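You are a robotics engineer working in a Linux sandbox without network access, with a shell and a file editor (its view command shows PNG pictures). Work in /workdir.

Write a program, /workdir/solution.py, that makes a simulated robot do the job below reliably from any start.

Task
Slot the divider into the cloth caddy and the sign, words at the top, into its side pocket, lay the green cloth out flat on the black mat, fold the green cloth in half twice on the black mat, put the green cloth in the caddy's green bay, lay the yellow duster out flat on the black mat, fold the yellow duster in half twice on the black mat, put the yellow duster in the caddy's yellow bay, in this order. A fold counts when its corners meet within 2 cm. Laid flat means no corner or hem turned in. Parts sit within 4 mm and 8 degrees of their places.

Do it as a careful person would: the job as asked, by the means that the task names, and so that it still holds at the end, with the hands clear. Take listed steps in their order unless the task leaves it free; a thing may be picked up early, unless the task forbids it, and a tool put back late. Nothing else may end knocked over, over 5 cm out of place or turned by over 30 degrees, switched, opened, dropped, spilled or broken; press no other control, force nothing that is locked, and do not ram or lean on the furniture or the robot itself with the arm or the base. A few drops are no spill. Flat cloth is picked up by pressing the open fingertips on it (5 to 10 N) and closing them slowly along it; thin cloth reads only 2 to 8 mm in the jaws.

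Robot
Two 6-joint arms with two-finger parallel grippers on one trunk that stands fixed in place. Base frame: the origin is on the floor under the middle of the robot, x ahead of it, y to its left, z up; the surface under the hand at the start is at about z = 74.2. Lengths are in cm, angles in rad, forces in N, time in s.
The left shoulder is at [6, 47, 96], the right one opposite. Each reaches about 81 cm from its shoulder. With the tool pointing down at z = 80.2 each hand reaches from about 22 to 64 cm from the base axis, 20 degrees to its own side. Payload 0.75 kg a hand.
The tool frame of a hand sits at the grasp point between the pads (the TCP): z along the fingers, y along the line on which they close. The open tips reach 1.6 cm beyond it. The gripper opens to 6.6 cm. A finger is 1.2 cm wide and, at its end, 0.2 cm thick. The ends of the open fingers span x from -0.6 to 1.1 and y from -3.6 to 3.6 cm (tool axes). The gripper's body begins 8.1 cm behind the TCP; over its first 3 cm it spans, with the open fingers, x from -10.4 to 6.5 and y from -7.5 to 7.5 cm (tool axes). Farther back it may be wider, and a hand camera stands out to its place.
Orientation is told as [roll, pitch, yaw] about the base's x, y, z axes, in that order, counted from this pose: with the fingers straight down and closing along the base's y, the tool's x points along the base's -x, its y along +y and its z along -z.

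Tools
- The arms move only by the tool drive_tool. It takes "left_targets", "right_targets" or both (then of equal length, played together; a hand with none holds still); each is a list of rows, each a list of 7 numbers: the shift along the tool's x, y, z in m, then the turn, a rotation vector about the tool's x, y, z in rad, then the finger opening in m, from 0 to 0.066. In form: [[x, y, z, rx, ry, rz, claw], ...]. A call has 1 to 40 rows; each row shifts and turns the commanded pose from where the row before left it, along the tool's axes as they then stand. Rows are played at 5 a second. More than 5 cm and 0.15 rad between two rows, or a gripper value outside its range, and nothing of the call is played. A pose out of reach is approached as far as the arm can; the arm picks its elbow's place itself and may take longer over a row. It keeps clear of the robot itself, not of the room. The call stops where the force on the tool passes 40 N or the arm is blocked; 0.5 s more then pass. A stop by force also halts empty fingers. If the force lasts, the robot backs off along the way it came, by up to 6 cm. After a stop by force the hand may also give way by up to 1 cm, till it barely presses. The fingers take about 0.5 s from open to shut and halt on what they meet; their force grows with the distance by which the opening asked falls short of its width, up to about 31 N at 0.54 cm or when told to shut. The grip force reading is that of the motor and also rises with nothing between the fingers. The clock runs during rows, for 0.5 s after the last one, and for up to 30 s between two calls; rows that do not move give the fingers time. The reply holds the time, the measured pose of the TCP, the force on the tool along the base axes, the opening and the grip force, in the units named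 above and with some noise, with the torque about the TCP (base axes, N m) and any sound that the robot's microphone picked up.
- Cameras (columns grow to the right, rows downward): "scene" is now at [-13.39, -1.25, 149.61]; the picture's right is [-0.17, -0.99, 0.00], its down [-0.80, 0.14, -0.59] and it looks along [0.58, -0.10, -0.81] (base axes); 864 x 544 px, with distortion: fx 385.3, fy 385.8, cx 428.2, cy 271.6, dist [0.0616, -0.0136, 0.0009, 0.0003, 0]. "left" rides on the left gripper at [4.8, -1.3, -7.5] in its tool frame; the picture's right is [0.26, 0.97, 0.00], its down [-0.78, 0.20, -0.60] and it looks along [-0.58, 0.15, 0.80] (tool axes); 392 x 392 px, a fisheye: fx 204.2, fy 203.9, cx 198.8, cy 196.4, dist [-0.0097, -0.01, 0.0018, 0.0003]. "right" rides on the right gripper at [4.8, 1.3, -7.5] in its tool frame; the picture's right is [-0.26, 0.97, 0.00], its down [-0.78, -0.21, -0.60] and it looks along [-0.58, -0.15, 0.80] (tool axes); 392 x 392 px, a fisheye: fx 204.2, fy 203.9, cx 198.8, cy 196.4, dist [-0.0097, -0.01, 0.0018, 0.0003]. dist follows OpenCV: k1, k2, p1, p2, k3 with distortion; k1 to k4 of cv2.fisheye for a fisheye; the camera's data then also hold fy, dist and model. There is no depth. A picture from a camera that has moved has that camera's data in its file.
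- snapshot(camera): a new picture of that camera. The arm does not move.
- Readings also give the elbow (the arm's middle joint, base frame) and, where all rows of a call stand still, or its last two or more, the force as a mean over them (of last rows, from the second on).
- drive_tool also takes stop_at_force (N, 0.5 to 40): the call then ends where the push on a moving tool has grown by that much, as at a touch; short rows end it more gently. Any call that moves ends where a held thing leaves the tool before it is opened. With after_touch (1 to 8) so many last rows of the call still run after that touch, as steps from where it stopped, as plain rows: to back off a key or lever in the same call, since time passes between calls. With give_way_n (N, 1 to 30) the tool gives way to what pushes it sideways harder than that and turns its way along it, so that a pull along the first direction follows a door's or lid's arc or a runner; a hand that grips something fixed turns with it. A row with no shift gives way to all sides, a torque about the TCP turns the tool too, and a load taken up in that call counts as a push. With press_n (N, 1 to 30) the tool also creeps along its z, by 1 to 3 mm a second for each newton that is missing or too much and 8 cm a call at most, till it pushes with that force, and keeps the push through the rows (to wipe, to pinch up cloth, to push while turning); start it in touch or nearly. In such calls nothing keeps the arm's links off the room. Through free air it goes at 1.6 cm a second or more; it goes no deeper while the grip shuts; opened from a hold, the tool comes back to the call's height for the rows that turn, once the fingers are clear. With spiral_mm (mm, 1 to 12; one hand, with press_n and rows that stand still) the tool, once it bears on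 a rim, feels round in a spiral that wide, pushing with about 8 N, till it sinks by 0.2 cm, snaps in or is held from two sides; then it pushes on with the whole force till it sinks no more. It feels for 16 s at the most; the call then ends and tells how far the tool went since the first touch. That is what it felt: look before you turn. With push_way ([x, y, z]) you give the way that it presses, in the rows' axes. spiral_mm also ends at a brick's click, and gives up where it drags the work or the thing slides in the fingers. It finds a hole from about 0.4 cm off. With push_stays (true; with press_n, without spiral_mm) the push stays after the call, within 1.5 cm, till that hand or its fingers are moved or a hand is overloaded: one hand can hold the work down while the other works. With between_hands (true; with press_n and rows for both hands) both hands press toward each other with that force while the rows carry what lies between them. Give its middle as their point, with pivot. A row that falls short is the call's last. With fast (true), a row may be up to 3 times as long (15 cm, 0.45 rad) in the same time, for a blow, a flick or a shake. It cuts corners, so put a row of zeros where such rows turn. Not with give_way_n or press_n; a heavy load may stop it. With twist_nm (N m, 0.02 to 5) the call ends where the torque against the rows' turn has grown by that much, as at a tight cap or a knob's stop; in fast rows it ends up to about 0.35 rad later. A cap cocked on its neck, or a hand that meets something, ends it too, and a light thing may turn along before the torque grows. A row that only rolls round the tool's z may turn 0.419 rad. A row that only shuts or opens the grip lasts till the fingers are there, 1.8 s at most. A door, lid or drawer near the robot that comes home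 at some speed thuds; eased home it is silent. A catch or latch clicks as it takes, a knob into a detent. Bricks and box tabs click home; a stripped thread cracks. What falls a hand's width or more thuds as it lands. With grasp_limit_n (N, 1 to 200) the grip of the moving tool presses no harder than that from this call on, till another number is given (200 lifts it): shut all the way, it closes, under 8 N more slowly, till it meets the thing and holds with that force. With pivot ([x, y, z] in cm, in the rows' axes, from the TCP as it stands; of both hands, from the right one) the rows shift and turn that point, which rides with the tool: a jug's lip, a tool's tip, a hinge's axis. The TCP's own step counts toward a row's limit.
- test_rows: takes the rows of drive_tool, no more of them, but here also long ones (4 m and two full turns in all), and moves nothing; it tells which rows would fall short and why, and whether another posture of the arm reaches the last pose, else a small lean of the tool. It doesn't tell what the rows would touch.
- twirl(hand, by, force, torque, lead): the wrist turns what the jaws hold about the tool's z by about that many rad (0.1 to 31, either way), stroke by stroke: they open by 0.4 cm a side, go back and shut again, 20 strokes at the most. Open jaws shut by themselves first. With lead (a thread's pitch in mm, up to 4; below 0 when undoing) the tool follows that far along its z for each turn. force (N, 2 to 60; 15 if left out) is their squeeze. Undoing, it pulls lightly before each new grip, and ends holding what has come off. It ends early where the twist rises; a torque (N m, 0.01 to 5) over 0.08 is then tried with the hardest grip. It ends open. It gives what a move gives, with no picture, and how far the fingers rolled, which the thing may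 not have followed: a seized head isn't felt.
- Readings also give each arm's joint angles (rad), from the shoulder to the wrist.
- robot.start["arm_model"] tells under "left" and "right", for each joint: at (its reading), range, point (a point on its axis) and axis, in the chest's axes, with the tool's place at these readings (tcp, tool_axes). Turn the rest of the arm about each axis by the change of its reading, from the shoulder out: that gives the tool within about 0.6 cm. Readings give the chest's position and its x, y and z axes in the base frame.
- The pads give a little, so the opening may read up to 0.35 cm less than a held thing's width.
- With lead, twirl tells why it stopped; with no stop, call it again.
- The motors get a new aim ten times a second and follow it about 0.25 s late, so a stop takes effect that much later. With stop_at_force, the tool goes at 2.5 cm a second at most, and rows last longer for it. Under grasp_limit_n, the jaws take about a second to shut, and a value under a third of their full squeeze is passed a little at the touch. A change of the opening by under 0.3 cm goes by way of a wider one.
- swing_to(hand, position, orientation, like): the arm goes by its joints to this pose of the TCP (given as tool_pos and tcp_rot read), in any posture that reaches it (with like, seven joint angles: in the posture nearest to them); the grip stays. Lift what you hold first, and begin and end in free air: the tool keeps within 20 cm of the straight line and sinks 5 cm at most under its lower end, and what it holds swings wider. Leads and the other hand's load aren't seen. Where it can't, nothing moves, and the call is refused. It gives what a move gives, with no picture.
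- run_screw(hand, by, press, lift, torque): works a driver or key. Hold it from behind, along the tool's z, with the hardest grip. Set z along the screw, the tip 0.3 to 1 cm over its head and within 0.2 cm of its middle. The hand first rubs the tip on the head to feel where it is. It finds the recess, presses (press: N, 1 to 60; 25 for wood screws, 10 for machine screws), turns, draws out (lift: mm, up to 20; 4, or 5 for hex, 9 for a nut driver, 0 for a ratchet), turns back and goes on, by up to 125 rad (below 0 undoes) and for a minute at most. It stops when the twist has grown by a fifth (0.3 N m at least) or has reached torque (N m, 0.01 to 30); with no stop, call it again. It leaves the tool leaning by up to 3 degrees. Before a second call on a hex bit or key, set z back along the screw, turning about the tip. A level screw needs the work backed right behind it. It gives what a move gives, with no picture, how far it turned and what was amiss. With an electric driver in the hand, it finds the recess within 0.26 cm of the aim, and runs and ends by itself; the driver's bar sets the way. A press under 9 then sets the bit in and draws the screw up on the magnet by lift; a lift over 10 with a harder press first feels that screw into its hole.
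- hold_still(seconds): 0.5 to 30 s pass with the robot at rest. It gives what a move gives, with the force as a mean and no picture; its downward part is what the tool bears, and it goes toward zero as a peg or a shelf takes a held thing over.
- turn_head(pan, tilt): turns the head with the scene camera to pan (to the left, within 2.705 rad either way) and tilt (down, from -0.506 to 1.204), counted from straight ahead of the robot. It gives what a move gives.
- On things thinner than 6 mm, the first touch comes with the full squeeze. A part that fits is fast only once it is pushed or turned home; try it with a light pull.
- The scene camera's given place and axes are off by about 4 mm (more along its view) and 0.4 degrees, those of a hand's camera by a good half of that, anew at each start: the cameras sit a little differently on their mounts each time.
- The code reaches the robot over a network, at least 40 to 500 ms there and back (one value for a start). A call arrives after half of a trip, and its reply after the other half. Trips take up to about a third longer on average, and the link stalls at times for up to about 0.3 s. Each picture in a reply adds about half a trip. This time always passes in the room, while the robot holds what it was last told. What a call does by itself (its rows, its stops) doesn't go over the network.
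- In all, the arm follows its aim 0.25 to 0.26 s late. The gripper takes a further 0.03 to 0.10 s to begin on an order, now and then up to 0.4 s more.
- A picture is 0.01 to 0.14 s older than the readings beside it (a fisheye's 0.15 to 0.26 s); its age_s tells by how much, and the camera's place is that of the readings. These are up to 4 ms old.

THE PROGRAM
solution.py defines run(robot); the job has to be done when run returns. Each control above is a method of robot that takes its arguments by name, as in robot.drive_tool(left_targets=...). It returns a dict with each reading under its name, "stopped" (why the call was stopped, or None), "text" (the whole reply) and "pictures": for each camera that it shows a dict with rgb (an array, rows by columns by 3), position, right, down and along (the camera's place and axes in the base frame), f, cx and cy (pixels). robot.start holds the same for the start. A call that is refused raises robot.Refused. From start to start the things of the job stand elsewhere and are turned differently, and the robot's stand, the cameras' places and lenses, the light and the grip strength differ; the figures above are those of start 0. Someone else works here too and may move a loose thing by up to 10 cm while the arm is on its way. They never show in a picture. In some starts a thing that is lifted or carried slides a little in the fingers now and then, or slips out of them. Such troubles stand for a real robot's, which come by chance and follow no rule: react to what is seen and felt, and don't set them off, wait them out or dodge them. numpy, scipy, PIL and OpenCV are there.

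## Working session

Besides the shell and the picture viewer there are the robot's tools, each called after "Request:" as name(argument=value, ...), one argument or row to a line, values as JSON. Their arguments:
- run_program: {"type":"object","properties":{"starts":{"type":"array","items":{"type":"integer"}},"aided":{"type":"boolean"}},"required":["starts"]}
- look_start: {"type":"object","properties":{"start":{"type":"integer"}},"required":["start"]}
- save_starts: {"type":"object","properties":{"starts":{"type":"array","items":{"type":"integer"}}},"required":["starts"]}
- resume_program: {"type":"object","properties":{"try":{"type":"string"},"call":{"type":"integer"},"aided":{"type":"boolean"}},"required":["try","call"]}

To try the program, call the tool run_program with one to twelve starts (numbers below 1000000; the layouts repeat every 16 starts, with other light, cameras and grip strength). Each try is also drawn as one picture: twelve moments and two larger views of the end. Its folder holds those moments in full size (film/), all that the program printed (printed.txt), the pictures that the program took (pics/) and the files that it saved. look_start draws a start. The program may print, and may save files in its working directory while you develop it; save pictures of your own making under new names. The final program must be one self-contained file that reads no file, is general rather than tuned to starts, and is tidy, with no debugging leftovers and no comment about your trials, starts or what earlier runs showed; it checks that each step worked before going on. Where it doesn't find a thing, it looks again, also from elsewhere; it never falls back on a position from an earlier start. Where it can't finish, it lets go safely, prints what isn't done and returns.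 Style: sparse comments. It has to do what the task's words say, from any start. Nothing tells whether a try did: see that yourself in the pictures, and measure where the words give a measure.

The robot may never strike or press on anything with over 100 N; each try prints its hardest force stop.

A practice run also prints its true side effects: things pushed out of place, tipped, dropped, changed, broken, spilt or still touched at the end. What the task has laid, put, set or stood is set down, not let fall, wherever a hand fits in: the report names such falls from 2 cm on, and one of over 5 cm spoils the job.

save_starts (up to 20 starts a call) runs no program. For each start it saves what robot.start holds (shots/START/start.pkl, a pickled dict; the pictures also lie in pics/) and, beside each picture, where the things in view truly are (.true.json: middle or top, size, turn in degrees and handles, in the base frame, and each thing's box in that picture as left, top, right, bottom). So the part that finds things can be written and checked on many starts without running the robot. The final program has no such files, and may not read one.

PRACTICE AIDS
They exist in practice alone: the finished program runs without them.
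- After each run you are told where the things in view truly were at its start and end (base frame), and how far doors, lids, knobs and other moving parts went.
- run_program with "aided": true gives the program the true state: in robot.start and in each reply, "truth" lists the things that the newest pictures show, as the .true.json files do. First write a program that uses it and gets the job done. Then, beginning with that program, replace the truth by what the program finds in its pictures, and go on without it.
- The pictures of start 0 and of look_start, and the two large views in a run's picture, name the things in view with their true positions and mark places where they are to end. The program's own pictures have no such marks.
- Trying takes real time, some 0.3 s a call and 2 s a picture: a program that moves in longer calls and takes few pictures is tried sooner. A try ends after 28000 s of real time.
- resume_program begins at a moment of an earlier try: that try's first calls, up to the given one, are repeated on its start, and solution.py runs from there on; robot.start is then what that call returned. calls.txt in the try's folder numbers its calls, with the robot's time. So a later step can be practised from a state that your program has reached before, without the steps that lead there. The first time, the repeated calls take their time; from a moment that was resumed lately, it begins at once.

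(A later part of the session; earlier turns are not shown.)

```bash
cd /workdir && cat dev/dbg.py; echo ------; cat dev/p_g.py; echo -----; cat dev/lint.py dev/ed.py; sed -n 1,130p src/b_edges.py | head -60
```

```text
import pickle, time, os, json
np.set_printoptions(precision=2, suppress=True, linewidth=170, legacy='1.25')
def P(*a):
    with open('log.txt','a') as f: print(*a, file=f)
class _Counting:
    def __init__(self,robot): self._r=robot; self.n=0; self.truth={}; self.start=robot.start; self.Refused=robot.Refused; self.time=robot.start.get('time',0)
    def __getattr__(self,name):
        f=getattr(self._r,name)
        def g(**k):
            self.n+=1
            r=f(**k)
            self.time=r.get('time',self.time)
            for t in r.get('truth') or []: self.truth[t['name']]=t
            return r
        return g
ROBOT=[None]; VERBOSE=False
def guarded(fn):
    def run(robot):
        import traceback
        ROBOT[0]=_Counting(robot)
        try: fn(ROBOT[0])
        except Exception: P(traceback.format_exc()); print('CRASH')
    return run
class _Pk(pickle.Pickler):
    def persistent_id(self,o):
        if isinstance(o,type) and globals().get(o.__name__) is o: return 'C'+o.__name__
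        if o is ROBOT[0]: return 'R'
class _Un(pickle.Unpickler):
    def persistent_load(self,p): return ROBOT[0] if p=='R' else globals()[p[1:]]
def checkpoint(w,tag=''):
    n=ROBOT[0].n
    w.rig.reply={k:v for k,v in w.rig.reply.items() if k!='pictures'}
    with open(f'ck{n}.pkl','wb') as f: _Pk(f).dump((w,n,ROBOT[0].truth))
    if tag: P('CHECKPOINT',n,tag,'t',ROBOT[0].time)
def restore():
    run,n=open('/workdir/dev/resume.txt').read().split()
    w,n,ROBOT[0].truth=_Un(open(f'/workdir/runs/{run}/ck{n}.pkl','rb')).load()
    ROBOT[0].n=n
    return w
def T(name):
    t=ROBOT[0].truth.get({GREEN:'green cloth',YELLOW:'yellow duster'}.get(name,name))
    return t
def corners(name):
    t=T(name); return None if t is None else np.array(t['own_corners'])
_cu=World.close_up
def close_up(self,arm,*a,**k):
    v=_cu(self,arm,*a,**k); VERBOSE and P('   close_up',ROBOT[0].n,arm.name,v.fitted,v.surprise[:3],np.degrees(v.surprise[3:])); return v
World.close_up=close_up
_k=[0]
def save(name,im):
    _k[0]+=1; cv2.imwrite(f'd{ROBOT[0].n:03d}_{_k[0]:02d}_{name}.png',np.ascontiguousarray(im[:,:,::-1]))
def dots(im,px,c=(255,0,255),r=1):
    for q in np.reshape(px,(-1,2)):
        if abs(q).max()<5000: cv2.circle(im,(int(round(q[0])),int(round(q[1]))),r,c,-1)
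    return im
_play=Rig.play
def play(self,paths,*a,**k):
    r=_play(self,paths,*a,**k)
    x=[l for l in self.reply['text'].split('\n') if not l.startswith(('left_','right_','chest','head','time','stops so')) and 'joints allow' not in l and "row's line" not in l]
    if x: P('   !',ROBOT[0].n,self.reply['time'],x)
    return r
Rig.play=play
if 'Fitter' in globals():
    _ih=Fitter.in_hand
    def in_hand(self,arm,plate,held):
        h,v=_ih(self,arm,plate,held)
        if h is not None:
            P('   in_hand',h.pos,held.twist_to(h)*[1,1,1,57,57,57],arm.width)
            pose=v.tool@h; save('held',dots(v.rgb.copy(),v.project(pose@plate.edges(pose,v.pos).points)))
        else: P('   LOST',arm.width)
        return h,v
    Fitter.in_hand=in_hand
WALL=time.time()
_ov=World.overview
def overview(self):
    self.last=_ov(self); return self.last
World.overview=overview
def my_corners(w,c):
    t=T(c); m=T('black mat')
    if t is None or m is None: return None
    return np.array(t['own_corners'])+at(w.mat.pos[:2]-np.array(m['top'])[:2],0.0)
def DBG_look(h,colour,o,tag='look'):
    w=h.world; v=w.last; t=T(colour)
    P('LOOK',ROBOT[0].n,'t',ROBOT[0].time,'wall',round(time.time()-WALL),'held',[a.name for a in h.held],'area',o and round(o.area/28**2,2),t and (t['lies_open'],t['own_corners']))
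    if o is None: return
    P('    ',[(tuple(np.round(q.xy,1).tolist()),round(np.degrees(q.angle)),round(q.quality,2)) for q in o.corners])
    sub=Plan(o.centre-23,o.centre+23,46/320); im=sample(v.rgb,v.project(at(sub.xy,SURFACE))).copy()
    for q in o.corners: cv2.circle(im,tuple(int(x) for x in sub.cell(q.xy)[::-1]),int(3+6*q.quality),(255,0,0),1)
    c=my_corners(w,colour)
    if c is not None: dots(im,sub.cell(c)[:,::-1],r=2)
    save(tag,im[::-1,::-1]); keep(v,c,colour,tag)
    w.last=None; checkpoint(TOP[0])
TOP=[None]
def keep(v,c,colour,tag):
    with open(f'h{ROBOT[0].n:03d}_{tag}.pkl','wb') as f: pickle.dump(({k:x for k,x in v.__dict__.items() if k!='tool'},c,colour),f)
def DBG_aim(view,point,o,shift):
    im=view.rgb.copy(); dots(im,view.project(at(o.points[::2]+shift,o.z)),r=0)
    dots(im,view.project(at(point+shift,SURFACE)),(255,0,0),3)
    save('aim',im[:320,36:356])
def DBG_shot(f,arm,tag):
    v=f.world.view(arm.name); save(tag,v.rgb[:320,36:356][::-1,::-1]); keep(v,my_corners(f.world,f.colour),f.colour,tag+arm.name)
def record(f,tag,**k):
    c=my_corners(f.world,f.colour)
    d=dict(tag=tag,n=ROBOT[0].n,t=ROBOT[0].time,colour='gy'[f.colour==YELLOW],c=None if c is None else np.round(c,2).tolist(),X={k:getattr(X,k) for k in VARY},tips=[np.round(a.pose.tip,2).tolist() for a in f.rig.arms],w=[a.width for a in f.rig.arms],**k)
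    with open('rec.jsonl','a') as g: print(json.dumps(d),file=g)
def DBG_note(f,tag):
    w=f.world; v=w.overview(); c=my_corners(w,f.colour); w.last=None
    im=v.rgb.copy()
    if c is not None: dots(im,v.project(c))
    save(tag,im[130:450,290:610]); record(f,tag)
def DBG_hand(sp,arm,tag):
    v=sp.world.close_up(arm,learn=False); keep(v,my_corners(sp.world,sp.colour),sp.colour,tag+arm.name)
    save(tag,v.rgb[:320,36:356][::-1,::-1])
START=int(re.findall(r'start(\d+)',os.getcwd()+'start0')[0])
def DBG_rec(f,tag):
    f.world.overview(); f.world.last=None; record(f,tag)
class X: vbite=3.6; vend=-10.0; top=0; ops=[]; open1=4.0; force1=11; aside=0.2; off=0; ridge=0; ropen=4.4; rflap=1.2; rforce=16; unforce=7; tcant=0.5; ecant=0.3; touch=0.52; force=24; opening=6.4; inset=2.0; far=2.0; slk=0.6; sq=200; farforce=24; out=0; scoop=0.9; scforce=5; tow=10; scant=0.08; until=9999; once=0; bite=3.2; twice=0; slack=0.4; bias=2.1; limit=0; rows=0; iron=11; short=1.3; smooth=1; accept=2.0; f1=2.2; f2=3.0; looks=14
Pose.push=0.0; VARY={}
def variant():
    q=open('/workdir/dev/queue.txt').read().split('\n'); open('/workdir/dev/queue.txt','w').write('\n'.join(q[1:]))
    open('/workdir/dev/resume.txt','w').write(' '.join(q[0].split()[:2]))
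    for kv in q[0].split()[2:]: k,v=kv.split('='); setattr(X,k,eval(v))
    P('M VARIANT',q[0])
def measure(f,tag,o=None):
    c=my_corners(f.world,f.colour); t=T(f.colour)
    if c is None: return
    box=None if o is None else np.round(sorted(cv2.minAreaRect(o.points.astype(np.float32))[1]),1)
    if tag[:4]=='flat': r='open %.2f sides %s z %s'%(t['lies_open'],np.round([norm(c[k]-c[k-1]) for k in range(4)],1),np.round(c[:,2]-74.2,1))
    elif tag=='f1':
        pairs=min((((0,1),(2,3)),((0,3),(1,2))),key=lambda p:sum(norm(c[a]-c[b]) for a,b in p))
        pairs=sorted([sorted([c[a],c[b]],key=lambda q:q[2]) for a,b in pairs],key=lambda p:-p[0][1])
        r='WORST %.1f '%max(norm(a-b) for a,b in pairs)+' '.join(str(np.round(b-a,1)) for a,b in pairs)
    else:
        d=c[np.argsort(c[:,2])]
        r='XY %.1f 3d %.1f '%(max(norm((a-b)[:2]) for a in c for b in c),max(norm(a-b) for a in c for b in c))+' '.join(str(np.round(q-d[0],1)) for q in d[1:])
    ref=f.world.mat.pos if tag!='stow' else f.world.bay(f.colour).pos
    P('M','gy'[f.colour==YELLOW],tag,ROBOT[0].n,'t%d'%ROBOT[0].time,r,'box',box,'at',np.round((c.mean(0)-ref)[:2],1))
    record(f,tag,box=None if box is None else box.tolist())
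def DBG_above(f,v,plan,z,o):
    c=my_corners(f.world,f.colour); keep(v,c,f.colour,'above')
    sub=Plan(plan.low+6,plan.low+32,26/320); im=sample(v.rgb,v.project(at(sub.xy,z))).copy()
    if o is not None: dots(im,sub.cell(o.points[::2])[:,::-1],(255,0,0),0)
    if c is not None: dots(im,sub.cell(v.on_plane(v.project(c),z))[:,::-1],r=2)
    save('above',im[::-1,::-1])
def DBG_plate(f,arm,tag,v=None,plate=None):
    v=v or f.world.view(arm.name); im=v.rgb.copy()
    if plate is not None: dots(im,v.project(plate.pose@plate.edges(plate.pose,v.pos).points))
    save(tag,im)
def cloth(h,colour):
    f=TOP[0]=Folder(Spreader(h,colour,28.0,0.3 if colour==GREEN else 0.15))
    f.work(); P('M DONE',ROBOT[0].time)
------
X.s=3.2; X.b=0.45; X.d=2.1; X.F=6; X.n=1; X.zt=0.9; X.hold=0
def top_view(f,xy,tag):
    o=f.from_above(xy,SURFACE+X.zt); measure(f,tag,o); return o
def gather(f,o):
    h,arm=f.hands,f.rig.right
    box=cv2.boxPoints(cv2.minAreaRect(o.points.astype(np.float32))).astype(float)
    k=int(np.argmin(box@heading(-np.pi/4))); C=box[k]; u,v=sorted((unit(box[k-1]-C),unit(box[(k+1)%4]-C)),key=lambda d:d[0])
    p1=o.rim(C+X.s*u,v)+X.b*v; p2=o.rim(C+X.s*v,u)+X.b*u; g=norm(p2-p1)-0.2
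    c=my_corners(f.world,f.colour); c=c[np.argsort(c[:,2])]
    P('M   C',C,'p1',p1-C,'p2',p2-C,'true',np.round(c-at(C,SURFACE),1).tolist())
    ps=h.ridge_pinches(arm,at((p1+p2)/2,SURFACE+2*f.thickness),left_of(unit(p2-p1)),0.0,g,(0.05,0.0,0.1,0.2),[0])
    h.reach_for(ps[:1],o,f.colour,True); DBG_shot(f,arm,'g0')
    h.rub([arm],np.r_[g,np.linspace(g,g-X.d,6),g-X.d],X.F); DBG_shot(f,arm,'g1')
    f.world.overview(); f.world.last=None; measure(f,'shut'); P('M   w',arm.width,g,arm.force,arm.pose.tip-ps[0].pose.tip)
    h.insist({arm:arm.goal.raised(4.0,g-X.d)},8); DBG_shot(f,arm,'g2')
    return C
@guarded
def run(robot):
    variant(); f=restore(); TOP[0]=f; h=f.hands; colour=f.colour
    o=h.look(colour,0.15+2*f.thickness); xy=o.centre+[-4,4]
    o=top_view(f,xy,'before')
    for k in range(X.n):
        gather(f,o); o=top_view(f,xy,'after')
-----
import ast,sys,builtins
src=open(sys.argv[1]).read(); t=ast.parse(src)
names=set(dir(builtins)); attrs=set()
for n in ast.walk(t):
    if isinstance(n,(ast.FunctionDef,ast.ClassDef)): names.add(n.name); attrs.add(n.name)
    elif isinstance(n,ast.Name) and not isinstance(n.ctx,ast.Load): names.add(n.id); attrs.add(n.id)
    elif isinstance(n,ast.arg): names.add(n.arg)
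    elif isinstance(n,ast.alias): names.add((n.asname or n.name).split('.')[0])
    elif isinstance(n,ast.ExceptHandler) and n.name: names.add(n.name)
    elif isinstance(n,ast.Attribute) and isinstance(n.ctx,ast.Store): attrs.add(n.attr)
bad={n.id for n in ast.walk(t) if isinstance(n,ast.Name) and n.id not in names}
own={'self','rig','hands','world','arm','outline','pinch','spreader','sp','X','corner','plate'}
bad|={n.value.id+'.'+n.attr for n in ast.walk(t) if isinstance(n,ast.Attribute) and isinstance(n.value,ast.Name) and n.value.id in own and n.attr not in attrs and n.attr not in('points','along','outward','inner','outer','weight','FIELDS','__dict__')}
if bad: print('UNDEFINED',bad); sys.exit(1)
def _p(f): return f if f.startswith('/') else '/workdir/'+f if '/' in f else '/workdir/src/'+f
def sub(f,a,b):
    f=_p(f); s=open(f).read(); assert s.count(a)==1,(f,a,s.count(a)); open(f,'w').write(s.replace(a,b))
def between(f,a,b,new):
    f=_p(f); s=open(f).read(); i=s.index(a); j=s.index(b,i) if b else len(s); open(f,'w').write(s[:i]+new+s[j:])


TABLE, DARK, WHITE, GREEN, YELLOW, RED = (1 << k for k in range(6))
ANY = 255
TABLE_COLOUR = np.array([117.0, 143.0, 175.0])


def table_colour(rgb):
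    r, g, b = np.moveaxis(cv2.blur(rgb, (5, 5))[::3, ::3].astype(float) + 1, -1, 0)
    blue, share = np.log(b / r), (g - r) / np.maximum(b - r, 1)
    likely = (blue > 0.2) & (blue < 0.8) & (share > 0.25) & (share < 0.75) & (g > 75) & (b < 252)
    if likely.sum() < 400:
        return None
    likely &= blue > np.percentile(blue[likely], 85) - 0.12
    return np.array([np.median(c[likely]) for c in (r, g, b)])


def classify(rgb, table):
    """Bit mask of colour classes, after balancing the picture on the table's blue."""
    smooth = cv2.GaussianBlur(rgb.astype(np.float32), (0, 0), 0.6) * (TABLE_COLOUR / table).astype(np.float32)
    r, g, b = np.moveaxis(np.log(smooth + 6), -1, 0)
    light = smooth.mean(-1)
    green = (g - r > 0.2) & (g - b > 0.13)
    yellow = (r - b > 0.42) & (g - b > 0.33) & (r - g > -0.06) & (r - g < 0.42) & (light > 30)
    red = (np.minimum(r - g, r - b) > np.where(light > 105, 0.24, 0.5)) & (light > 25) & ~yellow
    blue = (b - r > 0.22) & (b > g) & (light > 70)
    plain = ~(green | yellow | red | blue)
    out = np.zeros(light.shape, np.uint8)
    for bit, where in ((TABLE, blue), (GREEN, green), (YELLOW, yellow), (RED, red),
                       (DARK, plain & (light <= 100)), (WHITE, plain & (light > 100))):
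        out[where] = bit
    return out


class Edges:
    """Points along model edges, with the colour classes expected on their two sides."""

    FIELDS = ("points", "along", "outward", "inner", "outer", "weight")

    def __init__(self, *parts):
        for field in self.FIELDS:
            setattr(self, field, np.concatenate([getattr(p, field) for p in parts]) if parts else None)

    @staticmethod
    def line(a, b, outward, inner, outer, step=1.0, weight=1.0):
        a, b = np.asarray(a, float), np.asarray(b, float)
        n = max(2, int(norm(b - a) / step))
        e = Edges()
        e.points = a + np.linspace(0, 1, n + 2)[1:-1, None] * (b - a)
        e.along, e.outward = np.tile(unit(b - a), (n, 1)), np.tile(unit(outward), (n, 1))
        e.inner, e.outer, e.weight = np.full(n, inner, np.uint8), np.full(n, outer, np.uint8), np.full(n, weight)
        return e

    @staticmethod
    def rectangle(centre, size, inner, outer, step=1.0, weight=1.0):
        half = np.array([size[0], size[1], 0]) / 2
        parts = []
        for axis in (0, 1):
            side, out = np.eye(3)[1 - axis] * half, np.eye(3)[axis]
            for sign in (-1, 1):
```

```bash
cd /workdir && cat dev/p_x.py; echo ----; cat dev/p_k.py; echo ---; ls runs | tail -30; cat dev/t_m.py | head -70; cat dev/x13.py; ls dev | tr '\n' ' '
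```

```text
@guarded
def run(robot):
    rig=Rig(robot); w=World(rig); rig.park(); w.survey(); w.calibrate(); f=Fitter(w); f.place(f.divider); f.place(f.sign)
    h=Hands(w); cloth(h,GREEN); cloth(h,YELLOW)
----
VARY.update(vbite=0,top=0,tow=0,tcant=0,scforce=0)
@guarded
def run(robot):
    rig=Rig(robot); w=World(rig); rig.park(); w.survey(); w.calibrate(); f=Fitter(w); j=START-112
    for p in f.plates:
        try: f.place(p)
        except Exception as e: P('M FAILED',repr(e)); rig.park()
    P('M PLATES',ROBOT[0].time)
    h=Hands(w); X.until=1250; X.once=1; X.f2=5; X.looks=40
    for k in range(9):
        n=j+k//2*7
        X.ops=[[],[0,1],[1,0]][n%3]; X.top,X.tow=((0,13),(10,9))[n//3%2]; X.vbite=(3.2,4.2)[n//6%2]; X.tcant=0.4
        P('M CYCLE',k,X.ops,{k:getattr(X,k) for k in VARY})
        cloth(h,(GREEN,YELLOW)[k%2])
---
086_start94
086_start96
086_start97
086_start99
087_start86
088_start100
088_start101
088_start102
088_start103
088_start104
088_start105
088_start106
088_start107
088_start108
088_start109
088_start110
088_start111
089_start112
089_start113
089_start114
089_start115
089_start116
089_start117
089_start118
089_start119
089_start120
089_start121
089_start122
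089_start123
090_start116
exec(open('/workdir/dev/mock.py').read())
Rig.settle=lambda *a,**k:None
for run,dy in (('025_start34',0),('025_start48',-1.5),('025_start40',0)):
  for colour in (GREEN,YELLOW):
    g=colour==GREEN
    w=load(run); w.mat=w.mat.shifted([0,dy,0]); w.caddy=w.caddy.shifted([0,dy,0]); h=H[0]=Hands(w); sp=Spreader(h,colour,28.0,0.3 if colour==GREEN else 0.15); f=Folder(sp); my=w.mat.pos[1]
    print('==',run,colour,w.mat.pos)
    o=shape(w,(44.3,sp.middle),(28,28),0.03)
    h.stand_by(); f.fold_once(o,f.middle_pinches(sp.square(o)[0])); y=(w.rig.left.goal.tip[1]+w.rig.right.goal.tip[1])/2; x=w.rig.left.goal.tip[0]; print('mid',x,y)
    h.stand_by(); f.fold_again(shape(w,(x-5.7-0.2*g,y+0.3),(14.5+0.5*g,28),0.02)); y=(w.rig.left.goal.tip[1]+w.rig.right.goal.tip[1])/2
    x=w.rig.right.goal.tip[0]; print("endx",x,y)
    for X.top,X.tow in ((0,14),(10,9)):
        f.outward=heading(-np.pi/4)
        h.stand_by(); f.stow(shape(w,(x-4,y-0.3),(15,14.5)))
    h.stand_by(); f.relay(shape(w,(x-4,y-0.3),(15,14.5)),1); c=w.rig.right.goal.tip[:2]+(-6,0); print(c)
    h.stand_by(); f.stow(shape(w,c,(15,14.5),np.pi/4))
    h.stand_by(); f.relay(shape(w,c,(15,14.5),np.pi/4),0); c=w.rig.right.goal.tip[:2]+(-4,4); print(c)
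    h.stand_by(); f.relay(shape(w,c,(15,14.5),0),1)
    w.rig.park()
arm=w.rig.right
for colour in (GREEN,YELLOW):
  bay=w.bay(colour)@level((0,0),0,np.pi/4)
  for lean in (-0.15,0,0.1,0.25):
    for cant in (0,0.15,0.3):
        p=tips_at(bay@[0,-6.4,1.9 if colour==GREEN else 1.6],hand_axes(bay.yaw,lean,cant),0.0); pts=p@arm.body(0.9)
        print(colour,lean,cant,round(arm.slack(p),1),[round(pl.distance(pts,w.caddy@pl.seat),1) for pl in w.fitted],round(w.caddy_gap(pts),1))
import glob,re,sys
import numpy as np
n1=n2=0
for d in sorted(glob.glob('runs/0[5-9]*_start*')):
    try: L=open(d+'/log.txt').read().split('\n')
    except: continue
    prev=False
    for i,l in enumerate(L):
        m=re.match(r'LOOK (\d+) t ([\d.]+).*held \[\] area \S+ \([\d.]+, (\[\[.*\]\])\)',l)
        if l.startswith('LOOK'):
            hi=bool(m) and max(c[2] for c in eval(m[3]))>80.3
            if hi and not prev:
                print(d,m[1],m[3]); 
                for q in [x for x in L[max(0,i-9):i] if 'pinched' in x or x.startswith('M ')][-3:]: print('      ',q[:150])
            prev=hi
    n1+=sum(' f1 ' in l for l in L); n2+=sum(' f2 ' in l for l in L)
print(n1,n2)
above.pkl calib.pkl dbg.py e.py e1.py ed.py f2.py f3.py flats.py lint.py looks.py m.py mm.py mock.py old p_c.py p_calib.py p_contact.py p_e.py p_g.py p_h.py p_k.py p_look.py p_o.py p_plates.py p_play.py p_r.py p_s.py p_t.py p_u.py p_v.py p_w.py p_x.py p_y.py p_z.py q.sh queue.txt r.sh resume.txt s.sh stows.py t1.py t10.py t11.py t12.py t2.py t3.py t4.py t5.py t6.py t7.py t8.py t9.py t_bar.py t_bar2.py t_bar3.py t_c.py t_edge.py t_f.py t_f2.py t_k.py t_m.py t_n.py t_p.py t_q.py t_r.py t_s.py t_s2.py t_u.py t_w.py t_x.py util.py x.py x10.py x11.py x12.py x13.py x14.py x15.py x16.py x17.py x18.py x2.py x3.py x4.py x5.py x6.py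 x7.py x8.py x9.py 
```

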